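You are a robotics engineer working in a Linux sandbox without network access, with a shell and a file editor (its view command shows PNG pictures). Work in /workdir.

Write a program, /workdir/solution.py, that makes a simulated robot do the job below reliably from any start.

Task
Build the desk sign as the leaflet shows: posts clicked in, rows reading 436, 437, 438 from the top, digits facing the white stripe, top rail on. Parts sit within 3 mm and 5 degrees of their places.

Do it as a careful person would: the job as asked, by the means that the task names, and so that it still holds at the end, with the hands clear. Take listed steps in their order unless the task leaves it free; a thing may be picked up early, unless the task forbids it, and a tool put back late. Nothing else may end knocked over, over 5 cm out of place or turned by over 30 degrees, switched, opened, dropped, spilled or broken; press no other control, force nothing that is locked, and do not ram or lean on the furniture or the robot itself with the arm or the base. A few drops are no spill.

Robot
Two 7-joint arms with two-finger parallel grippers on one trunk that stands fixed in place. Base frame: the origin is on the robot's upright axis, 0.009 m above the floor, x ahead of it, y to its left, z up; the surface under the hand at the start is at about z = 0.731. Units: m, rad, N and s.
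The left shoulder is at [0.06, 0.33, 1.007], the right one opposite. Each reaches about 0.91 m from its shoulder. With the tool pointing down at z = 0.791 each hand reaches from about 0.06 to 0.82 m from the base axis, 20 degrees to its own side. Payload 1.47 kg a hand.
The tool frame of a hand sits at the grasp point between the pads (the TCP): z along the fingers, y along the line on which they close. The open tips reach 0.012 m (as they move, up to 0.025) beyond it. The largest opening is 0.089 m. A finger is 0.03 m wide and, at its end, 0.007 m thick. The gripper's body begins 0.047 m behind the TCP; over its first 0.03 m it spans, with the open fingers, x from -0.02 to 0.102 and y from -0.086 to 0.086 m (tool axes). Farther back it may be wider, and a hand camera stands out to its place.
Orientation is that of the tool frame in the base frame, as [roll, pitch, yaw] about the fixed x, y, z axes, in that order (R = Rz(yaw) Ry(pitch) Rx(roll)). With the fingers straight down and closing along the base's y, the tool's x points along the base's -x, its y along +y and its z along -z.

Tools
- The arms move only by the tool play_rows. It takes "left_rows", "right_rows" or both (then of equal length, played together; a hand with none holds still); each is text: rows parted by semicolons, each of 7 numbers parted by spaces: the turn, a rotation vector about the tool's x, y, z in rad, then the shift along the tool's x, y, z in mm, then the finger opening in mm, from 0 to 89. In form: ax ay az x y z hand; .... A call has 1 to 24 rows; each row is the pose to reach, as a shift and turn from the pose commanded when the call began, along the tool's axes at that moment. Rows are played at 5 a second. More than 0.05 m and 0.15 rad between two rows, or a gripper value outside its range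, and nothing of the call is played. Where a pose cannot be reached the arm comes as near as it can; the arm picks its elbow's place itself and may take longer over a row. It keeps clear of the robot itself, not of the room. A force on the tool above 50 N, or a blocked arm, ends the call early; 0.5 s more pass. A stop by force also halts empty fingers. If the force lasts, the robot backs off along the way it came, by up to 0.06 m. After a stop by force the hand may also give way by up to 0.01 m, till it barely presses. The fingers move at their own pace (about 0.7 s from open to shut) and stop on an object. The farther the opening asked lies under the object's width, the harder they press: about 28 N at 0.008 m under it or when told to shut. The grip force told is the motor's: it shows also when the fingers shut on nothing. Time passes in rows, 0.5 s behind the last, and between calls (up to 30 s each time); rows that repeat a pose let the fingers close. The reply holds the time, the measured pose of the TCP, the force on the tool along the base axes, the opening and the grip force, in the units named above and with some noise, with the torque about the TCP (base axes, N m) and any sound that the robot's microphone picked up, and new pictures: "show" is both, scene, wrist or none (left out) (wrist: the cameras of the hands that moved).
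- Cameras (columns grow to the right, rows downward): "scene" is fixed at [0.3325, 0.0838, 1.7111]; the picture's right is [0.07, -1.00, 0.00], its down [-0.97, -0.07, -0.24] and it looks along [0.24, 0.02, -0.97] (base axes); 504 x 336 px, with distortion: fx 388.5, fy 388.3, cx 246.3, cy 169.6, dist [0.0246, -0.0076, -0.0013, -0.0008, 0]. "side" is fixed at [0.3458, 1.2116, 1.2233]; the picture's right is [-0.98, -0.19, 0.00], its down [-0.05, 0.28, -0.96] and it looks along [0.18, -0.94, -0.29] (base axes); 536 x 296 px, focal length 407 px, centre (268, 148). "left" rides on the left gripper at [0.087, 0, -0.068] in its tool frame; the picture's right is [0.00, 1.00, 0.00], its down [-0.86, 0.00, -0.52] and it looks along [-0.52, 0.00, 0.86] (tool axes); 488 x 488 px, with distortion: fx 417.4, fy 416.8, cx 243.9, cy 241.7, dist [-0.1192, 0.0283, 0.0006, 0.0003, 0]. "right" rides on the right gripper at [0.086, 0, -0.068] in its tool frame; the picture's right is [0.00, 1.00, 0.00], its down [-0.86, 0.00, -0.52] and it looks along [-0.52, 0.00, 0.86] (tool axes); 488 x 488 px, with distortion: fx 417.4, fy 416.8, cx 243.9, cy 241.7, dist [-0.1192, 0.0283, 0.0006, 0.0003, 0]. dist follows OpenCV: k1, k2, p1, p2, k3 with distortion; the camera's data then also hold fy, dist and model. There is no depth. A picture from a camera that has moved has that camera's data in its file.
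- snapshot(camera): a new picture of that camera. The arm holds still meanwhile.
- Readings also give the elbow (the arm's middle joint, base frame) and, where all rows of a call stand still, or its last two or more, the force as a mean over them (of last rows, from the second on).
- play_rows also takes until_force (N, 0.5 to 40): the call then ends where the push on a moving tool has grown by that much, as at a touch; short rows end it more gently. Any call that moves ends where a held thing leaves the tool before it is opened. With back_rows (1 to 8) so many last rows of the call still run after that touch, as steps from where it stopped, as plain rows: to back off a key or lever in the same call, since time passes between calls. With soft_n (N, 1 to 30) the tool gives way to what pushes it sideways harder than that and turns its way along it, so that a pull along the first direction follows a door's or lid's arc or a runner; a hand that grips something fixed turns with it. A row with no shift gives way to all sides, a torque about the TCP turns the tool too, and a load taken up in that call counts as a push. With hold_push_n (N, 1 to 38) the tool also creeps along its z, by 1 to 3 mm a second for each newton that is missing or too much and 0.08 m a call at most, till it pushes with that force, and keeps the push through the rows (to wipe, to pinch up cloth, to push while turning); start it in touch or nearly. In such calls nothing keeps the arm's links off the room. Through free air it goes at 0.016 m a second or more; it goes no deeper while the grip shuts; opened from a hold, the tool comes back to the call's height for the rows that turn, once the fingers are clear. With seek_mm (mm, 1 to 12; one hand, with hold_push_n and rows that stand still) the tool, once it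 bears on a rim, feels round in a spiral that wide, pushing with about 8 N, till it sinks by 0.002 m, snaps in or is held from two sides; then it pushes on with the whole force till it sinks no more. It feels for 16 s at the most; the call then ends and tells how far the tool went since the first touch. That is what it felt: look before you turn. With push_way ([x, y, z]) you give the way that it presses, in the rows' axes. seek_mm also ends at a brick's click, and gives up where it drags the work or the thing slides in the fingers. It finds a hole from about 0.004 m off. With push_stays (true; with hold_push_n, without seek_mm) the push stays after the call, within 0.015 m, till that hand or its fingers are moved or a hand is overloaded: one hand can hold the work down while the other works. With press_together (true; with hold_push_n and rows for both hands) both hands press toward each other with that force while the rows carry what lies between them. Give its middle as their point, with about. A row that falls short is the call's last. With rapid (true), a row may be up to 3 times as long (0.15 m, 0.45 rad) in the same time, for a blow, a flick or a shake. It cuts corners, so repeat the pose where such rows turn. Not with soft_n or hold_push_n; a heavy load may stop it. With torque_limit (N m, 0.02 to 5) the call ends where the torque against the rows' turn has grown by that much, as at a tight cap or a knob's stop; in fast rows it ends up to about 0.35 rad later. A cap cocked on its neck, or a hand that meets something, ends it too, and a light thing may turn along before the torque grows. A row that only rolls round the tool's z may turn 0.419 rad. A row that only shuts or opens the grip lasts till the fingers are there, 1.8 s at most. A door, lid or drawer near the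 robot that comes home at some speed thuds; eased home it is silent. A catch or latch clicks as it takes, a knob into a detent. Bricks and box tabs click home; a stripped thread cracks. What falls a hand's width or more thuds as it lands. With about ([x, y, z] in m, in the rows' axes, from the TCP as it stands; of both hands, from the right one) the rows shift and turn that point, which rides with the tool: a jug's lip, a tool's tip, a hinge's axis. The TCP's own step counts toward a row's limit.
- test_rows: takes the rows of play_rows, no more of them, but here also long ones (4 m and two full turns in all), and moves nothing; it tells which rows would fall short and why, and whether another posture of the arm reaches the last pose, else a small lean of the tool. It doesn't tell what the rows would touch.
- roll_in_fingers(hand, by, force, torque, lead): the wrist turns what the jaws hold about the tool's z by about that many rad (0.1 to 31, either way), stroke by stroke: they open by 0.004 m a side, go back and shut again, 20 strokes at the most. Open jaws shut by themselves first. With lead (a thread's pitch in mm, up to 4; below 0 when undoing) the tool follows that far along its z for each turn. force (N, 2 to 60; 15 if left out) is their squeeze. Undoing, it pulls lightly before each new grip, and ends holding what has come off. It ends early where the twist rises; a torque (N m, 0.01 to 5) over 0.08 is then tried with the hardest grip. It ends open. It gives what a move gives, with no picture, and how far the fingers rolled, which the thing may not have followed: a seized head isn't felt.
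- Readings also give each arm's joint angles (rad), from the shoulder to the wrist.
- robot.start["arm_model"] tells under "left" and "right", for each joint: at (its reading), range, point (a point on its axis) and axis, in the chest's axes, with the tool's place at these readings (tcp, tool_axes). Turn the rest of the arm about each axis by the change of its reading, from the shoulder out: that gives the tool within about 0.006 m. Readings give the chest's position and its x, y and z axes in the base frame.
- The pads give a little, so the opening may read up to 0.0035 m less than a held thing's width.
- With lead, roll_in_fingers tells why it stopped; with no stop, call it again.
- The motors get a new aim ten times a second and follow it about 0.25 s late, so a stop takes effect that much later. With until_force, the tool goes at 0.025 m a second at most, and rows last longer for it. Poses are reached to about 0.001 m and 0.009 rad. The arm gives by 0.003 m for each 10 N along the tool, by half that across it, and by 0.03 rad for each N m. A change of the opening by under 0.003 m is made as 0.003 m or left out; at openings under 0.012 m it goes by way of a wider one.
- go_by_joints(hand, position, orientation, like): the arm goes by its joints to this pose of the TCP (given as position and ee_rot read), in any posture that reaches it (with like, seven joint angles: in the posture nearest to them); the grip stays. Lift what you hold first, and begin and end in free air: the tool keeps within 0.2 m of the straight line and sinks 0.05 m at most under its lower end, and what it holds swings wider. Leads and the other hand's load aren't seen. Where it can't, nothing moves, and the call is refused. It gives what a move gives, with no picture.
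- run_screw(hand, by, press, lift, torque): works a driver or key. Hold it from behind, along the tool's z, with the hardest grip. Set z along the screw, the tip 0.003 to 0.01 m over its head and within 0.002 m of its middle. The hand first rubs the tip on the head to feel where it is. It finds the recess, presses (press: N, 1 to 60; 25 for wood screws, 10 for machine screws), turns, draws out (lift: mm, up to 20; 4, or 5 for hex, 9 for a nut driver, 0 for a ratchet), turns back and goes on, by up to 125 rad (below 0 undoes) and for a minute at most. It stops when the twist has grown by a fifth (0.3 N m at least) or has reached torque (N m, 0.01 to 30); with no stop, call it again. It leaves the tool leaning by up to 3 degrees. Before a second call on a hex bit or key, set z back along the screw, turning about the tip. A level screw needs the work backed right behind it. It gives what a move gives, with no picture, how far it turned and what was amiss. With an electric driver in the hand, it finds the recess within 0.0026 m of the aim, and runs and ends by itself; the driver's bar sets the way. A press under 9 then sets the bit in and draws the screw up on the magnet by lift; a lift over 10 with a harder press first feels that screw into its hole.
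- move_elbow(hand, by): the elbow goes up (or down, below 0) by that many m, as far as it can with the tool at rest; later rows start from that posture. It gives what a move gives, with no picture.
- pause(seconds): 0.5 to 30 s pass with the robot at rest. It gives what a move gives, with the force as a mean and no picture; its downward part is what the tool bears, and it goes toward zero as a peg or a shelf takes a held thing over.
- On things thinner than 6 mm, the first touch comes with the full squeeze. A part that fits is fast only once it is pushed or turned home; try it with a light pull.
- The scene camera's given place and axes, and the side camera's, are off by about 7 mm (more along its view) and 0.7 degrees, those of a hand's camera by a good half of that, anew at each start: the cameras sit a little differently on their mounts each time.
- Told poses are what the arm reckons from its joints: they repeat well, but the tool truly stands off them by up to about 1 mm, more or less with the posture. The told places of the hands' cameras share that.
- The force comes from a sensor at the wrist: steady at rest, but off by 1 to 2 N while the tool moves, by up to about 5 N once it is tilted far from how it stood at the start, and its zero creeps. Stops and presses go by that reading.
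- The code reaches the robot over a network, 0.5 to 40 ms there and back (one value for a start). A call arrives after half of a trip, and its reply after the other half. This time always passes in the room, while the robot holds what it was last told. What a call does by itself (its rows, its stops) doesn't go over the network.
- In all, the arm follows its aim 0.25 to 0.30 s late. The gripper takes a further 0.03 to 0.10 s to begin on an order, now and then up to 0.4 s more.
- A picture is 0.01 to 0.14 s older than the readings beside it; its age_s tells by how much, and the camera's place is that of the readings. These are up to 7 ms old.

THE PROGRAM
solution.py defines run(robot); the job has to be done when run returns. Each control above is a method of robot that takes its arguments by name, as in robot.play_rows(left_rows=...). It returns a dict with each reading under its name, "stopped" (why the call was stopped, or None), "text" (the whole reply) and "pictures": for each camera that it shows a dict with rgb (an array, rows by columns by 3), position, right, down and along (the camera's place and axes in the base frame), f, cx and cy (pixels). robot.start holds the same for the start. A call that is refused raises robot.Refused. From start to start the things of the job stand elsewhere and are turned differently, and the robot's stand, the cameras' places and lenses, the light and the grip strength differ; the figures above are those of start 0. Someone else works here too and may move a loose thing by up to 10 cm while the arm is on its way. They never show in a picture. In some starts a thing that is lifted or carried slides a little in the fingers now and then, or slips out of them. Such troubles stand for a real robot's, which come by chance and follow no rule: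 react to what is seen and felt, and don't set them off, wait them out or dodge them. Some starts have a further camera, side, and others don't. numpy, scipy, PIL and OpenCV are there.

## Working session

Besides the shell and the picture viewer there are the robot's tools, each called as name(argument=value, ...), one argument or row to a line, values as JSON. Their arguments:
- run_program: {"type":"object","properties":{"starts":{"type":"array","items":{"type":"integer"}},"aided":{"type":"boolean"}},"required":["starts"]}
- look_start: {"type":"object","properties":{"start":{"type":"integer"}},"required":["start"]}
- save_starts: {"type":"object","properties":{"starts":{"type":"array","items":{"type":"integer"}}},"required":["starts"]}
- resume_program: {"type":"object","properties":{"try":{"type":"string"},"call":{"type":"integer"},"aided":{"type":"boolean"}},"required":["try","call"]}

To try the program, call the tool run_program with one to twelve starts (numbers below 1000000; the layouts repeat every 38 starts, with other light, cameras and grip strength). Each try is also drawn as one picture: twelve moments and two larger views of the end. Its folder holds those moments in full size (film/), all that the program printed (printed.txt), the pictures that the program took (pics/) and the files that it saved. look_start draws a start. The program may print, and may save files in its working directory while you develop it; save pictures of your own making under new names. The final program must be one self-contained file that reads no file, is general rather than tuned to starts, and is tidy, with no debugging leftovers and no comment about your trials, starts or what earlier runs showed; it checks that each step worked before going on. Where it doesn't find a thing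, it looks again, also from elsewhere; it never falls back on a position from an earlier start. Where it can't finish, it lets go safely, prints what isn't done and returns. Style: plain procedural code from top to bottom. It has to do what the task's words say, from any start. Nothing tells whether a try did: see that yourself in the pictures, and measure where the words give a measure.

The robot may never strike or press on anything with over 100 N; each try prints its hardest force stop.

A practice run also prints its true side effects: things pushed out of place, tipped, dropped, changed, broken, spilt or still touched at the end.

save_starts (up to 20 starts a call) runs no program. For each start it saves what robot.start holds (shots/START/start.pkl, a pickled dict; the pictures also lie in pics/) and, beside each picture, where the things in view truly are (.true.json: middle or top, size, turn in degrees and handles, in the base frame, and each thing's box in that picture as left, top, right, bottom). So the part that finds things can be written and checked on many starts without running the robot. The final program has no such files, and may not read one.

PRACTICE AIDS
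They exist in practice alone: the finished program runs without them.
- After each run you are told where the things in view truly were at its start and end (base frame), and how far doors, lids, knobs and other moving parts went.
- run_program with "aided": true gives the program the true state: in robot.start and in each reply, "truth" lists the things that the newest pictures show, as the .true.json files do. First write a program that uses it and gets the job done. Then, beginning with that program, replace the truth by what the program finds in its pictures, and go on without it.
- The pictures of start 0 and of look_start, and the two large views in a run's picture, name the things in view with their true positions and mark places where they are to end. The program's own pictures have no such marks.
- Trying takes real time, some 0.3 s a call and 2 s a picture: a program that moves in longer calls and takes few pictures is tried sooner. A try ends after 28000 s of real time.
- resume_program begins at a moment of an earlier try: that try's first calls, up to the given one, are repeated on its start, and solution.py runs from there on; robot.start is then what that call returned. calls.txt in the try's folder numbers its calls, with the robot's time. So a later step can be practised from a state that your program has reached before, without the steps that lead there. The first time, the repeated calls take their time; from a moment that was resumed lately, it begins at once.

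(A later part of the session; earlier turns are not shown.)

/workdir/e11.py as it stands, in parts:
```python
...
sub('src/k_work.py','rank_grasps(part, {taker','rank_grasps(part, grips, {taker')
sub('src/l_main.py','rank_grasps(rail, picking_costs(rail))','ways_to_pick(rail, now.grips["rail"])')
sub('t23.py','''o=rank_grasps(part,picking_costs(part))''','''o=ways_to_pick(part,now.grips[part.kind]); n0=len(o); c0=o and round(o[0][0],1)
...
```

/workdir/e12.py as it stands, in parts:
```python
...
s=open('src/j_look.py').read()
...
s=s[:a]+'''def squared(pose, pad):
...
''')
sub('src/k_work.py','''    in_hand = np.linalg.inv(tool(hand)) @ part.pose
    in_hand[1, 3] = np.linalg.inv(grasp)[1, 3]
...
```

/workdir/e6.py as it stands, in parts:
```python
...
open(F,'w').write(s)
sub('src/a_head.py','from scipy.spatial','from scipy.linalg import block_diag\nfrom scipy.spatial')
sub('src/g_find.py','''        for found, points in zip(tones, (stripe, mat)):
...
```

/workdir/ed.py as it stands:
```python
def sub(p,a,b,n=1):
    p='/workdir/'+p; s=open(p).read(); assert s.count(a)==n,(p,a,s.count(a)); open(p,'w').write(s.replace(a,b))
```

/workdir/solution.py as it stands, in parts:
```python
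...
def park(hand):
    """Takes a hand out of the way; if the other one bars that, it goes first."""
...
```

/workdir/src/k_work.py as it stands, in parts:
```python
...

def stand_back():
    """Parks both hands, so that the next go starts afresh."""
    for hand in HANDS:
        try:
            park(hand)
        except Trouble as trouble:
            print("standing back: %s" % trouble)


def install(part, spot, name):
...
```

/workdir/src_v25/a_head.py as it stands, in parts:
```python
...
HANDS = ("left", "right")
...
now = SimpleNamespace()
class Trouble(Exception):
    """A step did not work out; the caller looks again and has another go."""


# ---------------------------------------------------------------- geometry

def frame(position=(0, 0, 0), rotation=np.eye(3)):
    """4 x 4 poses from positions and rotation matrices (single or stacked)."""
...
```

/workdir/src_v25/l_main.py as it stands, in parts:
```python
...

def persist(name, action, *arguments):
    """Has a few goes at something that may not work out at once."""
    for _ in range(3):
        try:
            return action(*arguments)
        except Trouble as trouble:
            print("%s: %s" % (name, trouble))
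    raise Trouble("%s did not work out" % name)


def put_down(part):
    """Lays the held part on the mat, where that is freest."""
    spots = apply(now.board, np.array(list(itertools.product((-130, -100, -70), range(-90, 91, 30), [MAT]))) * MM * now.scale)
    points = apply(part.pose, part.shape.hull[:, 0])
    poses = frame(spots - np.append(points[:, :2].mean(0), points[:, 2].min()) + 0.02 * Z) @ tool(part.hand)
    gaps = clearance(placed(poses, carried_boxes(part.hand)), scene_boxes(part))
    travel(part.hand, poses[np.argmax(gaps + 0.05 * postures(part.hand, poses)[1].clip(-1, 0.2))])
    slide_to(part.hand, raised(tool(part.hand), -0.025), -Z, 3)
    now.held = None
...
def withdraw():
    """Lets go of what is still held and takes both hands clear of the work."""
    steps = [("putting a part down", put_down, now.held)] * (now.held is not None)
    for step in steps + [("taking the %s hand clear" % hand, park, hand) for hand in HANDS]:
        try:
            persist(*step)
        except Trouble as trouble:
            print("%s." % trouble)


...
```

```bash
cd /workdir && cat src/i_plan.py; cat z_dev.py
```

```text
# ---------------------------------------------------------------- choosing grasps

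PLAY = 0.009            # how much wider than a part the fingers open
STANDOFF = 0.06         # how far a hand comes in and draws back along its fingers
HAND_OVER = 9.0         # the cost of passing a part to the other hand
GRIP_SPANS = {"post": (-8, 8, -7, 7, 0, POST_SHOULDER), "tile": centred(TILE), "rail": centred(RAIL)}     # what the pads bear on


def finger_room(width):
    """The space that a hand takes at a part: shut on it, open, and drawn back."""
    wide = hand_boxes(width + PLAY)
    return joined([hand_boxes(width), wide] + [placed(frame(-back * Z), wide) for back in (STANDOFF / 2, STANDOFF)])


def grip_poses(kind, axes, points, angles, offsets):
    """Tool poses in a part's frame, and their widths. The fingers close along one of its axes and are turned about it by
    an angle; the middle of their tips lies off a point of the part by an offset (mm, along the tool's x and z).
    """
    widths, closing = np.ptp(np.reshape(GRIP_SPANS[kind], (3, 2)), axis=1)[axes] * MM * now.scale, np.eye(3)[axes]
    facing = np.stack([np.roll(closing, -1, 1), closing, np.roll(closing, 1, 1)], -1)
    tips = offsets * MM @ [X, Z] - np.outer(tip_depth(widths), Z)
    poses = frame(points * MM * now.scale, facing) @ turn(Y, angles) @ frame(tips)
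    return np.concatenate([poses, poses @ turn(Z, 180)]), np.tile(widths, 2)


def sound_grips(kind, poses, widths, costs, least_area):
    """Those grips that have enough of the pads (square mm) on the part, and the hand clear of it when it stands off."""
    span = np.reshape(GRIP_SPANS[kind], (3, 2)) * MM * now.scale
    pad = np.array(list(itertools.product(range(-11, 12, 2), [0], np.arange(-29.5, 0)))) * MM
    closing, area = np.abs(poses[:, None, :3, 1]) > 0.7, np.inf
    for side in (0.5, -0.5):
        touching = apply(poses @ frame(np.outer(tip_depth(widths), Z) + np.outer(side * widths, Y)), pad)
        area = np.minimum(area, 2.0 * (closing | (touching > span[:, 0]) & (touching < span[:, 1])).all(-1).sum(1))
    keep = area > least_area
    for width, (back, gap) in itertools.product(np.unique(widths), ((0, 0.002), (STANDOFF, 0.022))):
        palms = placed(poses[widths == width] @ frame(-back * Z), hand_boxes(width + PLAY))
        keep[widths == width] &= clearance(palms, blocks(span / MM)) > gap
    return SimpleNamespace(poses=poses[keep], widths=widths[keep], costs=costs[keep] + 200 / area[keep])


def build_grips():
    """The usual grips of each kind of part, from families of closing axis, points, depths and a cost for each point."""
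    along_post, along_rail = [(0, 0, z) for z in (110, 95, 65, 35, 12)], [(0, y, 0) for y in range(-75, 76, 25)]
    families = {"post": [(axis, along_post, (4, 10), np.arange(5) * 0.2 + 0.3 * axis) for axis in (0, 1)],
                "tile": [(0, [(0, 0, 10), (0, 0, -10), (0, 12, 0), (0, -12, 0)], [7], [0] * 4),
                         (1, [(0, 0, 13), (0, 0, 0), (0, 0, -13)], (0.7, 2), [1] * 3), (2, [(0, 0, 0)], (0.7, 2), [2])],
                "rail": [(axis, along_rail, (-3, 2, 6), np.abs(along_rail)[:, 1] / 30) for axis in (0, 2)]}
    now.grips = {}
    for kind in families:
        rows = np.array([(axis, *point, angle, 0, depth, cost) for axis, points, depths, costs in families[kind]
                         for point, cost in zip(points, costs) for depth in depths for angle in range(0, 360, 15)])
        poses, widths = grip_poses(kind, rows[:, 0].astype(int), rows[:, 1:4], rows[:, 4], rows[:, 5:7])
        now.grips[kind] = sound_grips(kind, poses, widths, np.tile(rows[:, 7], 2), 45)


def odd_grips(part, count=100000):
    """Grips for a part that lies awkwardly: any that have room there, if only with a corner of the pads, or askew."""
    span = np.reshape(GRIP_SPANS[part.kind], (3, 2))
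    axes = now.random.choice(np.nonzero(np.ptp(span, axis=1) < 50)[0], count)
    points = np.where(np.eye(3)[axes], 0, now.random.uniform(*span.T, (count, 3)))
    poses, widths = grip_poses(part.kind, axes, points, now.random.uniform(0, 360, count), now.random.uniform((-11, 0), (11, 4), (count, 2)))
    skews = now.random.uniform(-22, 22, 2 * count) * (now.random.random(2 * count) < 0.5) * (widths < 0.03)
    tips = frame(np.outer(tip_depth(widths) - 0.002, Z))
    poses = poses @ tips @ turn(X, skews) @ np.linalg.inv(tips)
    keep, obstacles = (part.pose @ poses)[:, 2, 2] < 0, scene_boxes(part)
    for width in np.unique(widths):
        chosen = keep & (widths == width)
        fingers = [boxes[:4] for boxes in hand_boxes(width + PLAY)]
        keep[chosen] = clearance(placed(part.pose @ poses[chosen], fingers), obstacles, 0.001) > 0.0004
    keep = now.random.permutation(np.nonzero(keep)[0])[:3000]
    off_middle = length(np.tile(points, (2, 1)) - span.mean(1))[keep] / 30
    return sound_grips(part.kind, poses[keep], widths[keep], off_middle + np.abs(skews[keep]) / 2, 18)


def finger_gaps(poses, widths, obstacles):
    """The least gap between the obstacles and a hand that takes or leaves a part at each pose."""
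    gaps = np.zeros(len(poses))
    for width in np.unique(widths):
        gaps[widths == width] = clearance(placed(poses[widths == width], finger_room(width)), obstacles, 0.012)
    return gaps


def rate(poses, widths, obstacles):
    """For each hand, the cost of taking or leaving a part with the tool at each pose; infinite where it can't."""
    widths, tilt = np.broadcast_to(widths, len(poses)), np.degrees(np.arccos((-poses[:, 2, 2]).clip(-1, 1)))
    gaps, costs = np.zeros(len(poses)), {hand: np.full(len(poses), np.inf) for hand in HANDS}
    gaps[tilt < 100] = finger_gaps(poses[tilt < 100], widths[tilt < 100], obstacles)
    free = np.nonzero(gaps > 0.0004)[0]
    if len(free):
        poses = poses[free]
        crowded = clearance(placed(poses @ frame(-STANDOFF * Z), hand_boxes(0.03)), surroundings()) < 0
        common = (tilt[free] / 45) ** 2 + 0.003 / (gaps[free] + 0.001) + 3 * crowded
        for hand in HANDS:
            angles, room = postures(hand, poses)
            for away in (poses @ frame(-STANDOFF * Z), raised(poses, 0.06)):
                room = np.minimum(room, postures(hand, away, angles)[1])
            possible = (room > 0.15) & (clearance(link_boxes(hand, angles), obstacles) > 0.01)
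            costs[hand][free] = np.where(possible, common + 8 * np.maximum(0, 0.55 - room), np.inf)
    return costs


def place(part):
    return on_foot(*part.place)


def entry(part):
    """How far over its place a part is when it first meets what takes it."""
    heights = {"post": -POST_LOW, "tile": POST_TOP + TILE[2] / 2 - part.place[2], "rail": POST_TOP - POST_SHOULDER}
    return heights[part.kind] * MM * now.scale


def releases(part):
    """The poses in which the part may be let go, and their costs. A tile slides the rest of the way in its grooves."""
    if part.kind == "tile":
        heights = np.maximum(entry(part) - np.array([62, 36, 30, 25, 20]) * MM * now.scale, 0.002)
        return raised(place(part), heights), np.array([0, 1, 1.3, 2, 4])
    return place(part) @ part.shape.same, np.zeros(len(part.shape.same))


def placing_costs(part, grasps, widths):
    """For each hand, the costs of putting the part in its place: a row for each release, a column for each grasp."""
    poses, extras = releases(part)
    costs = rate((poses[:, None] @ grasps).reshape(-1, 4, 4), np.tile(widths, len(poses)), scene_boxes(part))
    return {hand: costs[hand].reshape(len(poses), -1) + extras[:, None] for hand in HANDS}


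def rank_grasps(part, grips, taking):
    """(cost, hand, grasp, width), the best first, from each hand's costs of taking the part by each of the grips.

    A grasp in which the part can't be placed counts with the cost of passing it on to the other hand.
    """
    placing, usual, options = placing_costs(part, grips.poses, grips.widths), now.grips[part.kind], []
    taking = {hand: costs + grips.costs + min(part.troubles, 2) * now.random.random(len(costs)) for hand, costs in taking.items()}
    for hand, costs in taking.items():
        options += [(total, hand, k) for k, total in enumerate(costs + placing[hand].min(0)) if total < np.inf]
    if not options or min(options)[0] > HAND_OVER:
        placing = placing_costs(part, usual.poses, usual.widths)
        for hand, costs in taking.items():
            onward = np.minimum(placing[OTHER[hand]].min(0) + usual.costs, 20)
            useful = np.argsort(onward)[:60]
            for k in [k for k in np.argsort(costs)[:40] if costs[k] < np.inf]:
                fits = finger_gaps(usual.poses[useful], usual.widths[useful], placed(grips.poses[k], finger_room(grips.widths[k]))) > 0.003
                options.append((costs[k] + HAND_OVER + onward[useful][fits].min(initial=21), hand, k))
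    return [(total, hand, grips.poses[k], grips.widths[k]) for total, hand, k in sorted(options)]


def ways_to_pick(part, grips):
    """The grasps by which the part can be taken where it lies, as rank_grasps gives them."""
    return rank_grasps(part, grips, rate(part.pose @ grips.poses, grips.widths, scene_boxes(part))) if len(grips.poses) else []


def freeing_shifts(part):
    """Level shifts of a part that lies awkwardly, first those that it is free to make and that leave room for the fingers."""
    obstacles, grips, middle = scene_boxes(part), now.grips[part.kind], apply(part.pose, part.shape.middle)
    shifts = turn(Z, np.arange(0, 360, 15))[:, None, :3, 0] @ now.board[:3, :3].T * np.arange(0, 0.065, 0.01)[:, None]
    gaps = clearance(placed(frame(shifts) @ part.pose, part.shape.boxes), obstacles).reshape(shifts.shape[:2])
    blocked = np.logical_or.accumulate(gaps < min(0, gaps[0, 0]) - 0.001, 1)[:, 2::2].ravel()
    shifts, steep = shifts[:, 2::2].reshape(-1, 3), np.argsort((part.pose @ grips.poses)[:, 2, 2])[:30]
    room = [finger_gaps(frame(shift) @ part.pose @ grips.poses[steep], grips.widths[steep], obstacles) > 0 for shift in shifts]
    costs = 20 * blocked + 10 / (1 + np.sum(room, 1)) + 10 * length(middle + shifts - board_point(-90, 0, MAT))
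    return shifts[np.argsort(costs + part.troubles * now.random.random(len(costs)) / 2)]


def way_to_shove(part, count=1000):
    """A hand, its pose with the finger tips beside a part, and the shift by which they can push the part along."""
    hull, middle = apply(part.pose, part.shape.hull[:, 0]), apply(part.pose, part.shape.middle)
    for shift in freeing_shifts(part):
        rear = hull[np.argsort(unit(hull - middle) @ shift)[:len(hull) // 4]]
        points = now.random.choice(rear, count) - 0.002 * Z - np.outer(now.random.uniform(0.011, 0.02, count), unit(shift))
        yaw, lean, roll = now.random.uniform(0, (360, 40, 360), (count, 3)).T
        poses = frame(points) @ turn(Z, yaw) @ turn(X, lean) @ turn(Z, roll) @ turn(Y, 180) @ frame(-tip_depth(0) * Z)
        sweep = placed(frame(np.outer(np.linspace(0, 1.15, 6), shift))[:, None] @ poses, hand_boxes(0))
        free = clearance(sweep, scene_boxes(part), 0.002).reshape(6, -1).min(0) > 0.001
        poses = poses[free & (clearance(sweep, placed(part.pose, part.shape.boxes), 0.001).reshape(6, -1)[3] < -0.002)]
        costs = rate(poses, 0.0, scene_boxes())
        hand = min(HANDS, key=lambda hand: costs[hand].min(initial=np.inf))
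        if costs[hand].min(initial=np.inf) < np.inf:
            return hand, poses[costs[hand].argmin()], 1.15 * shift
    lose(part, "it is wedged in")


def in_the_air(part):
    """Poses of all sorts for a held part in the free air over the mat, and what they cost the hand that holds it."""
    points = apply(now.board, np.array([(-110, y, 170) for y in (-130, -50, 30)] * 1000) * MM)
    poses = frame(points, Rotation.random(len(points), 0).as_matrix()) @ frame(-part.shape.middle)
    costs = air_costs(part, part.hand, poses @ np.linalg.inv(part.in_hand), part.width)
    return poses[costs < np.inf], costs[costs < np.inf]


def air_costs(part, hand, poses, width):
    """As rate, for a hand that is to come from its own side."""
    return rate(poses, width, scene_boxes(part))[hand] + 6 * np.maximum(0, SIDE[hand] * poses[:, 1, 2] + 0.3)




# ---------------------------------------------------------------- development only
import pickle, time, os, traceback, copy
np.set_printoptions(precision=1, suppress=True, linewidth=220)
DEV = SimpleNamespace(log=open("log.txt", "w"), n=0, truth={}, calls=0, depth=0)
def say(*a):
    print("%6.1f c%d" % (now.readings["t"], DEV.calls), " " * DEV.depth, *a, file=DEV.log, flush=True)
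def ov(pose):
    """board-frame position (mm) and rotation vector (deg)"""
    d = difference(np.linalg.inv(now.foot) @ pose, np.eye(4))
    return np.r_[d[:3] * 1000, np.degrees(d[3:])]
def dump(tag, **extra):
    DEV.n += 1
    state = {k: v for k, v in vars(now).items() if k not in ("robot", "counter", "grips", "readings", "album")}
    state["readings"] = {k: v for k, v in now.readings.items() if k != "pictures"}
    def pack(v):
        d = dict(vars(v)); d["image"] = v.png; d.pop("png"); return d
    if "views" in extra: extra["views"] = [pack(v) for v in extra["views"]]
    pickle.dump(dict(state=state, truth=DEV.truth, start={k: v for k, v in now.robot.start.items() if k != "pictures"}, **extra), open("d%03d_%s.pkl" % (DEV.n, tag), "wb"))
    return "d%03d" % DEV.n
def truth_of(part):
    if part.pose is None: return ""
    word = part.kind if part.kind != "tile" else dict(zip("2345678", "two three four five six seven eight".split())).get(part.digit, "tile") + " tile"
    c = apply(part.pose, part.shape.middle)
    T = [t for t in DEV.truth.values() if word in t["name"]]
    if not T: return ""
    t = min(T, key=lambda t: length(t["centre"] - c))
    return "est-true %s tilt %s" % ((c - t["centre"]) * 1000, t["tilt"])
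_note = note
def note(reply):
    DEV.calls += 1; DEV.fresh = False
    extra = [l[:110] for l in reply["text"].split("\n") if not l.startswith(("left_", "right_", "chest", "t:", "stops so", "truth", "picture", "left joints", "right joints")) and l.strip()]
    now.readings = reply
    if extra: say("reply", extra, *[force(h) for h in HANDS])
    return _note(reply)
_photo = photo
def photo(name):
    robot = now.robot
    reply = robot.snapshot(camera=name); DEV.calls += 1
    if not getattr(DEV, "fresh", False): DEV.truth = {}
    DEV.fresh = True
    DEV.truth.update({(t["name"], tuple(t["centre"])): t for t in reply.get("truth") or []})
    now.robot = SimpleNamespace(start=robot.start, snapshot=lambda camera: reply)
    view = _photo(name); now.robot = robot
    view.png = cv2.imencode(".png", reply["pictures"][name]["rgb"])[1].tobytes()
    return view
def traced(name, before=None, after=None):
    inner = globals()[name]
    def outer(*a, **k):
        t0 = time.process_time(); pre = before(*a, **k) if before else ""
        if pre is not None: say(">" + name, pre)
        DEV.depth += 1
        try: r = inner(*a, **k)
        except Trouble as e:
            say("!" + name, e); raise
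        finally: DEV.depth -= 1
        if after: say("<" + name, after(r, *a, **k), "cpu %.1f" % (time.process_time() - t0))
        return r
    globals()[name] = outer
_fit = fit
def fit(*a, **k):
    DEV.fits = getattr(DEV, "fits", [])[-40:] + [_fit(*a, **k)]
    if len(a[0]) == 1 and len(a) > 1 and DEV.fits[-1].part.share < 0.6: say("weak look", round(DEV.fits[-1].part.share, 2), dump("pick", views=a[0], part=now.parts.index(a[1])))
    return DEV.fits[-1]
def _pre_measure(part, views):
    DEV.before = part.pose; DEV.fits = []; DEV.tag = dump("measure", views=views, part=now.parts.index(part))
def _post_measure(r, part, views):
    d = difference(np.linalg.inv(tool(part.hand)) @ part.pose, np.linalg.inv(tool(part.hand)) @ DEV.before)
    return "%s foot %s moved %s at %s fits %s %s" % (DEV.tag, (difference(now.foot, DEV.foot0) * [1000, 1000, 1000, 57, 57, 57])[[0, 1, 5]], np.r_[d[:3] * 1000, np.degrees(d[3:])], ov(part.pose), [(round(f.part.merit), round(float(f.part.share), 2)) for f in DEV.fits[2:3] + [max(DEV.fits[2:], key=lambda f: f.part.merit)]], truth_of(part))
traced("measure", _pre_measure, _post_measure)
traced("install", lambda part, spot, name: "==== " + name, lambda r, part, spot, name: truth_of(part))
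traced("survey", None, lambda r: setattr(DEV, "foot0", now.foot) or "%s board %s scale %.3f mounts %s digits %s leaflet %s" % (dump("survey", views=r), now.board[:3, 3] * 1000, now.scale, [difference(now.mount[h], np.eye(4)) * 1000 for h in HANDS], [t.digit for t in parts_of("tile")], [l.pose is not None and ov(l.pose) for l in parts_of("leaflet")]))
traced("calibrate", lambda views, start: None, lambda r, views, start: round(DEV.fits[-1].board.share, 2))
traced("rank_grasps", lambda *a: None, lambda r, *a: [(round(float(c), 1), h, (g[:3, 3] * 1000).round(), g[:3, 2].round(2).tolist(), g[:3, 0].round(2).tolist()) for c, h, g, w in r[:1]])
traced("close_in", lambda hand, part, grasp, width: "%s look %s %s %s" % (hand, round(DEV.fits[-1].part.share * 100), ov(part.pose), truth_of(part)), lambda r, hand, part, g, width: "width %.1f of %.1f" % (part.gripped * 1000, width * 1000))
traced("slide_to", lambda *a: None, lambda r, hand, goal, d, l: "%s left %s F %s" % (r, difference(goal, tool(hand)) * 1000, force(hand)))
traced("search", lambda part, views, near=None, hunches=(): dump("search", views=views, part=now.parts.index(part), near=near, hunches=hunches) + (" far" if near is None else " near"), lambda r, *a: [(round(m), round(float(s), 2), ov(p).round()) for m, s, p in r[:3]])
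traced("seen_in_place", lambda part, views: dump("seen", views=views, part=now.parts.index(part)) and None, lambda r, part, views: "d%03d %s %s %s %s" % (DEV.n, r, part.pose is not None and ov(part.pose), part.kind != "tile" and round(DEV.fits[-1].part.share * 100), truth_of(part)))
traced("find", lambda part, *a: part.kind, lambda r, part, *a: "%s known %s %s" % (ov(part.pose), part.known, truth_of(part)))
traced("press", lambda *a: "", lambda r, *a: "clicked %s gaps %s tilts %s" % (now.clicked, list(now.gap.values()), [round(np.degrees(np.arccos(-tool(h)[2, 2]))) for h in HANDS]))
for _n in ("hand_over", "read_in_hand", "sight_foot"): traced(_n, lambda *a: "")
_play = play
def play(hand, steps, gap=None, **k):
    r = _play(hand, steps, gap, **k)
    if len(steps) == 1 and gap is None and not k: say("step", hand, ov(tool(hand))[:3], force(hand))
    return r
_run = run
def run(robot):
    try: _run(robot)
    except Exception:
        traceback.print_exc(); traceback.print_exc(file=DEV.log); dump("crash")
    say("end"); print("t", now.readings["t"], "calls", DEV.calls)
_route = route
def route(hand, goal, posture):
    r = _route(hand, goal, posture)
    if r is None: say("no route", hand, goal[:3,3]*1000, dump("route", hand=hand, goal=goal, posture=posture))
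    return r
traced("bring", lambda part: None)
traced("settle", lambda part: None)

_check_racks = check_racks
def check_racks(views):
    before = {id(p): p.pose for p in now.parts}; _check_racks(views)
    for p in now.parts:
        if p.pose is not before[id(p)]: say("leaning", p.digit, ov(p.pose), truth_of(p))
traced("shove", lambda part: "")
traced("way_to_shove", lambda *a: None, lambda r, part: "%s %s shift %s" % (r[0], ov(r[1]), r[2] @ now.foot[:3, :3] * 1000))
traced("odd_grips", lambda *a: None, lambda r, *a: len(r.poses))
```

```bash
cd /workdir && cp -r src src_v30 && python - <<'EOF'
from ed import sub
sub("src/k_work.py", '''def stand_back():
    """Parks both hands, so that the next go starts afresh."""
    for hand in HANDS:
        try:
            park(hand)
        except Trouble as trouble:
            print("standing back: %s" % trouble)
''', '''def persist(name, action, *arguments):
    """Has a few goes at something that may not work out at once."""
    for _ in range(3):
        try:
            return action(*arguments)
        except SETBACKS as trouble:
            print("%s: %s" % (name, trouble))
    raise Trouble("%s did not work out" % name)


def stand_back():
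    """Parks both hands, clear of the work."""
    for hand in HANDS:
        try:
            persist("taking the %s hand clear" % hand, park, hand)
        except Trouble as trouble:
            print(trouble)
''')
sub("src/k_work.py", '''        except Trouble as trouble:
            print("%s: %s" % (name, trouble))
            part.troubles += 1
''', '''        except SETBACKS as trouble:
            print("%s: %s" % (name, trouble))
            part.troubles += 1
''')
sub("src/a_head.py", '''    """A step did not work out; the caller looks again and has another go."""

''', '''    """A step did not work out; the caller looks again and has another go."""


SETBACKS = (Trouble, ValueError, IndexError)            # the last two come from a search that is left with no candidates

''')
sub("src/l_main.py", '''def persist(name, action, *arguments):
    """Has a few goes at something that may not work out at once."""
    for _ in range(3):
        try:
            return action(*arguments)
        except Trouble as trouble:
            print("%s: %s" % (name, trouble))
    raise Trouble("%s did not work out" % name)


def put_down(part):
    """Lays the held part on the mat, where that is freest."""
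''', '''def put_down():
    """Lays the part that is held, if any, on the mat, where that is freest."""
    part = now.held
    if part is None:
        return
''')
sub("src/l_main.py", '''    steps = [("putting a part down", put_down, now.held)] * (now.held is not None)
    for step in steps + [("taking the %s hand clear" % hand, park, hand) for hand in HANDS]:
        try:
            persist(*step)
        except Trouble as trouble:
            print("%s." % trouble)
''', '''    try:
        persist("putting a part down", put_down)
    except Trouble as trouble:
        print(trouble)
    stand_back()
''')
sub("src/l_main.py", '''    except Trouble as trouble:
        print("Giving up''', '''    except Exception as trouble:
        print("Giving up''')
EOF
./build.sh final; python -m pyflakes solution.py; sed -n 1,30p solution.py; tail -60 solution.py
```

```text
1885 solution.py
"""Builds the desk sign: four posts, three rows of digit tiles, the top rail."""
import itertools
from types import SimpleNamespace

import cv2
import numpy as np
from scipy.linalg import block_diag
from scipy.spatial.transform import Rotation

MM = 0.001
HANDS = ("left", "right")
SIDE = {"left": 1, "right": -1}
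OTHER = {"left": "right", "right": "left"}
X, Y, Z = np.eye(3)

# All that is known at the moment: the robot, its readings, the kit and the parts.
now = SimpleNamespace()


class Trouble(Exception):
    """A step did not work out; the caller looks again and has another go."""


SETBACKS = (Trouble, ValueError, IndexError)            # the last two come from a search that is left with no candidates


# ---------------------------------------------------------------- geometry

def frame(position=(0, 0, 0), rotation=np.eye(3)):
    """4 x 4 poses from positions and rotation matrices (single or stacked)."""
    rail.place = plan[-1][1]
    options = ways_to_pick(rail, now.grips["rail"])
    for (part, _, _), pose in zip(plan, poses):
        part.pose = pose
    return not options or options[0][0] > HAND_OVER


def begin(robot):
    now.robot, now.readings, now.clicked = robot, robot.start, False
    now.foot, now.board, now.table, now.parts, now.held, now.album = None, None, 0.731, [], None, []
    now.random, now.counter = np.random.default_rng(0), itertools.count()
    now.gap, now.mount = {hand: OPEN for hand in HANDS}, {hand: np.eye(4) for hand in HANDS}
    now.white, now.mat_light = {}, {}
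    now.camera = {hand: np.linalg.inv(tool(hand)) @ camera_pose(robot.start["pictures"][hand]) for hand in HANDS}
    for hand in HANDS:
        go_home(hand)


def put_down():
    """Lays the part that is held, if any, on the mat, where that is freest."""
    part = now.held
    if part is None:
        return
    spots = apply(now.board, np.array(list(itertools.product((-130, -100, -70), range(-90, 91, 30), [MAT]))) * MM * now.scale)
    points = apply(part.pose, part.shape.hull[:, 0])
    poses = frame(spots - np.append(points[:, :2].mean(0), points[:, 2].min()) + 0.02 * Z) @ tool(part.hand)
    gaps = clearance(placed(poses, carried_boxes(part.hand)), scene_boxes(part))
    travel(part.hand, poses[np.argmax(gaps + 0.05 * postures(part.hand, poses)[1].clip(-1, 0.2))])
    slide_to(part.hand, raised(tool(part.hand), -0.025), -Z, 3)
    now.held = None
    let_go(part.hand, part.width)


def withdraw():
    """Lets go of what is still held and takes both hands clear of the work."""
    try:
        persist("putting a part down", put_down)
    except Trouble as trouble:
        print(trouble)
    stand_back()


def run(robot):
    begin(robot)
    plan = []
    try:
        views = persist("finding the work", survey)
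        rail = add_part("rail")
        plan = make_plan(rail)
        persist("finding the rail", find, rail, views)
        remember(views)
        if rail_shut_in(plan):
            install(rail, (-100, 0, MAT + RAIL[2] / 2), "the rail, out of the way")
        for step in plan:
            install(*step)
        print("The sign is built.")
    except Exception as trouble:
        print("Giving up: %s." % trouble)
        print("Not done: %s." % (", ".join(name for part, _, name in plan if not part.seated) or "the whole sign"))
    withdraw()
python3.13: No module named pyflakes
```

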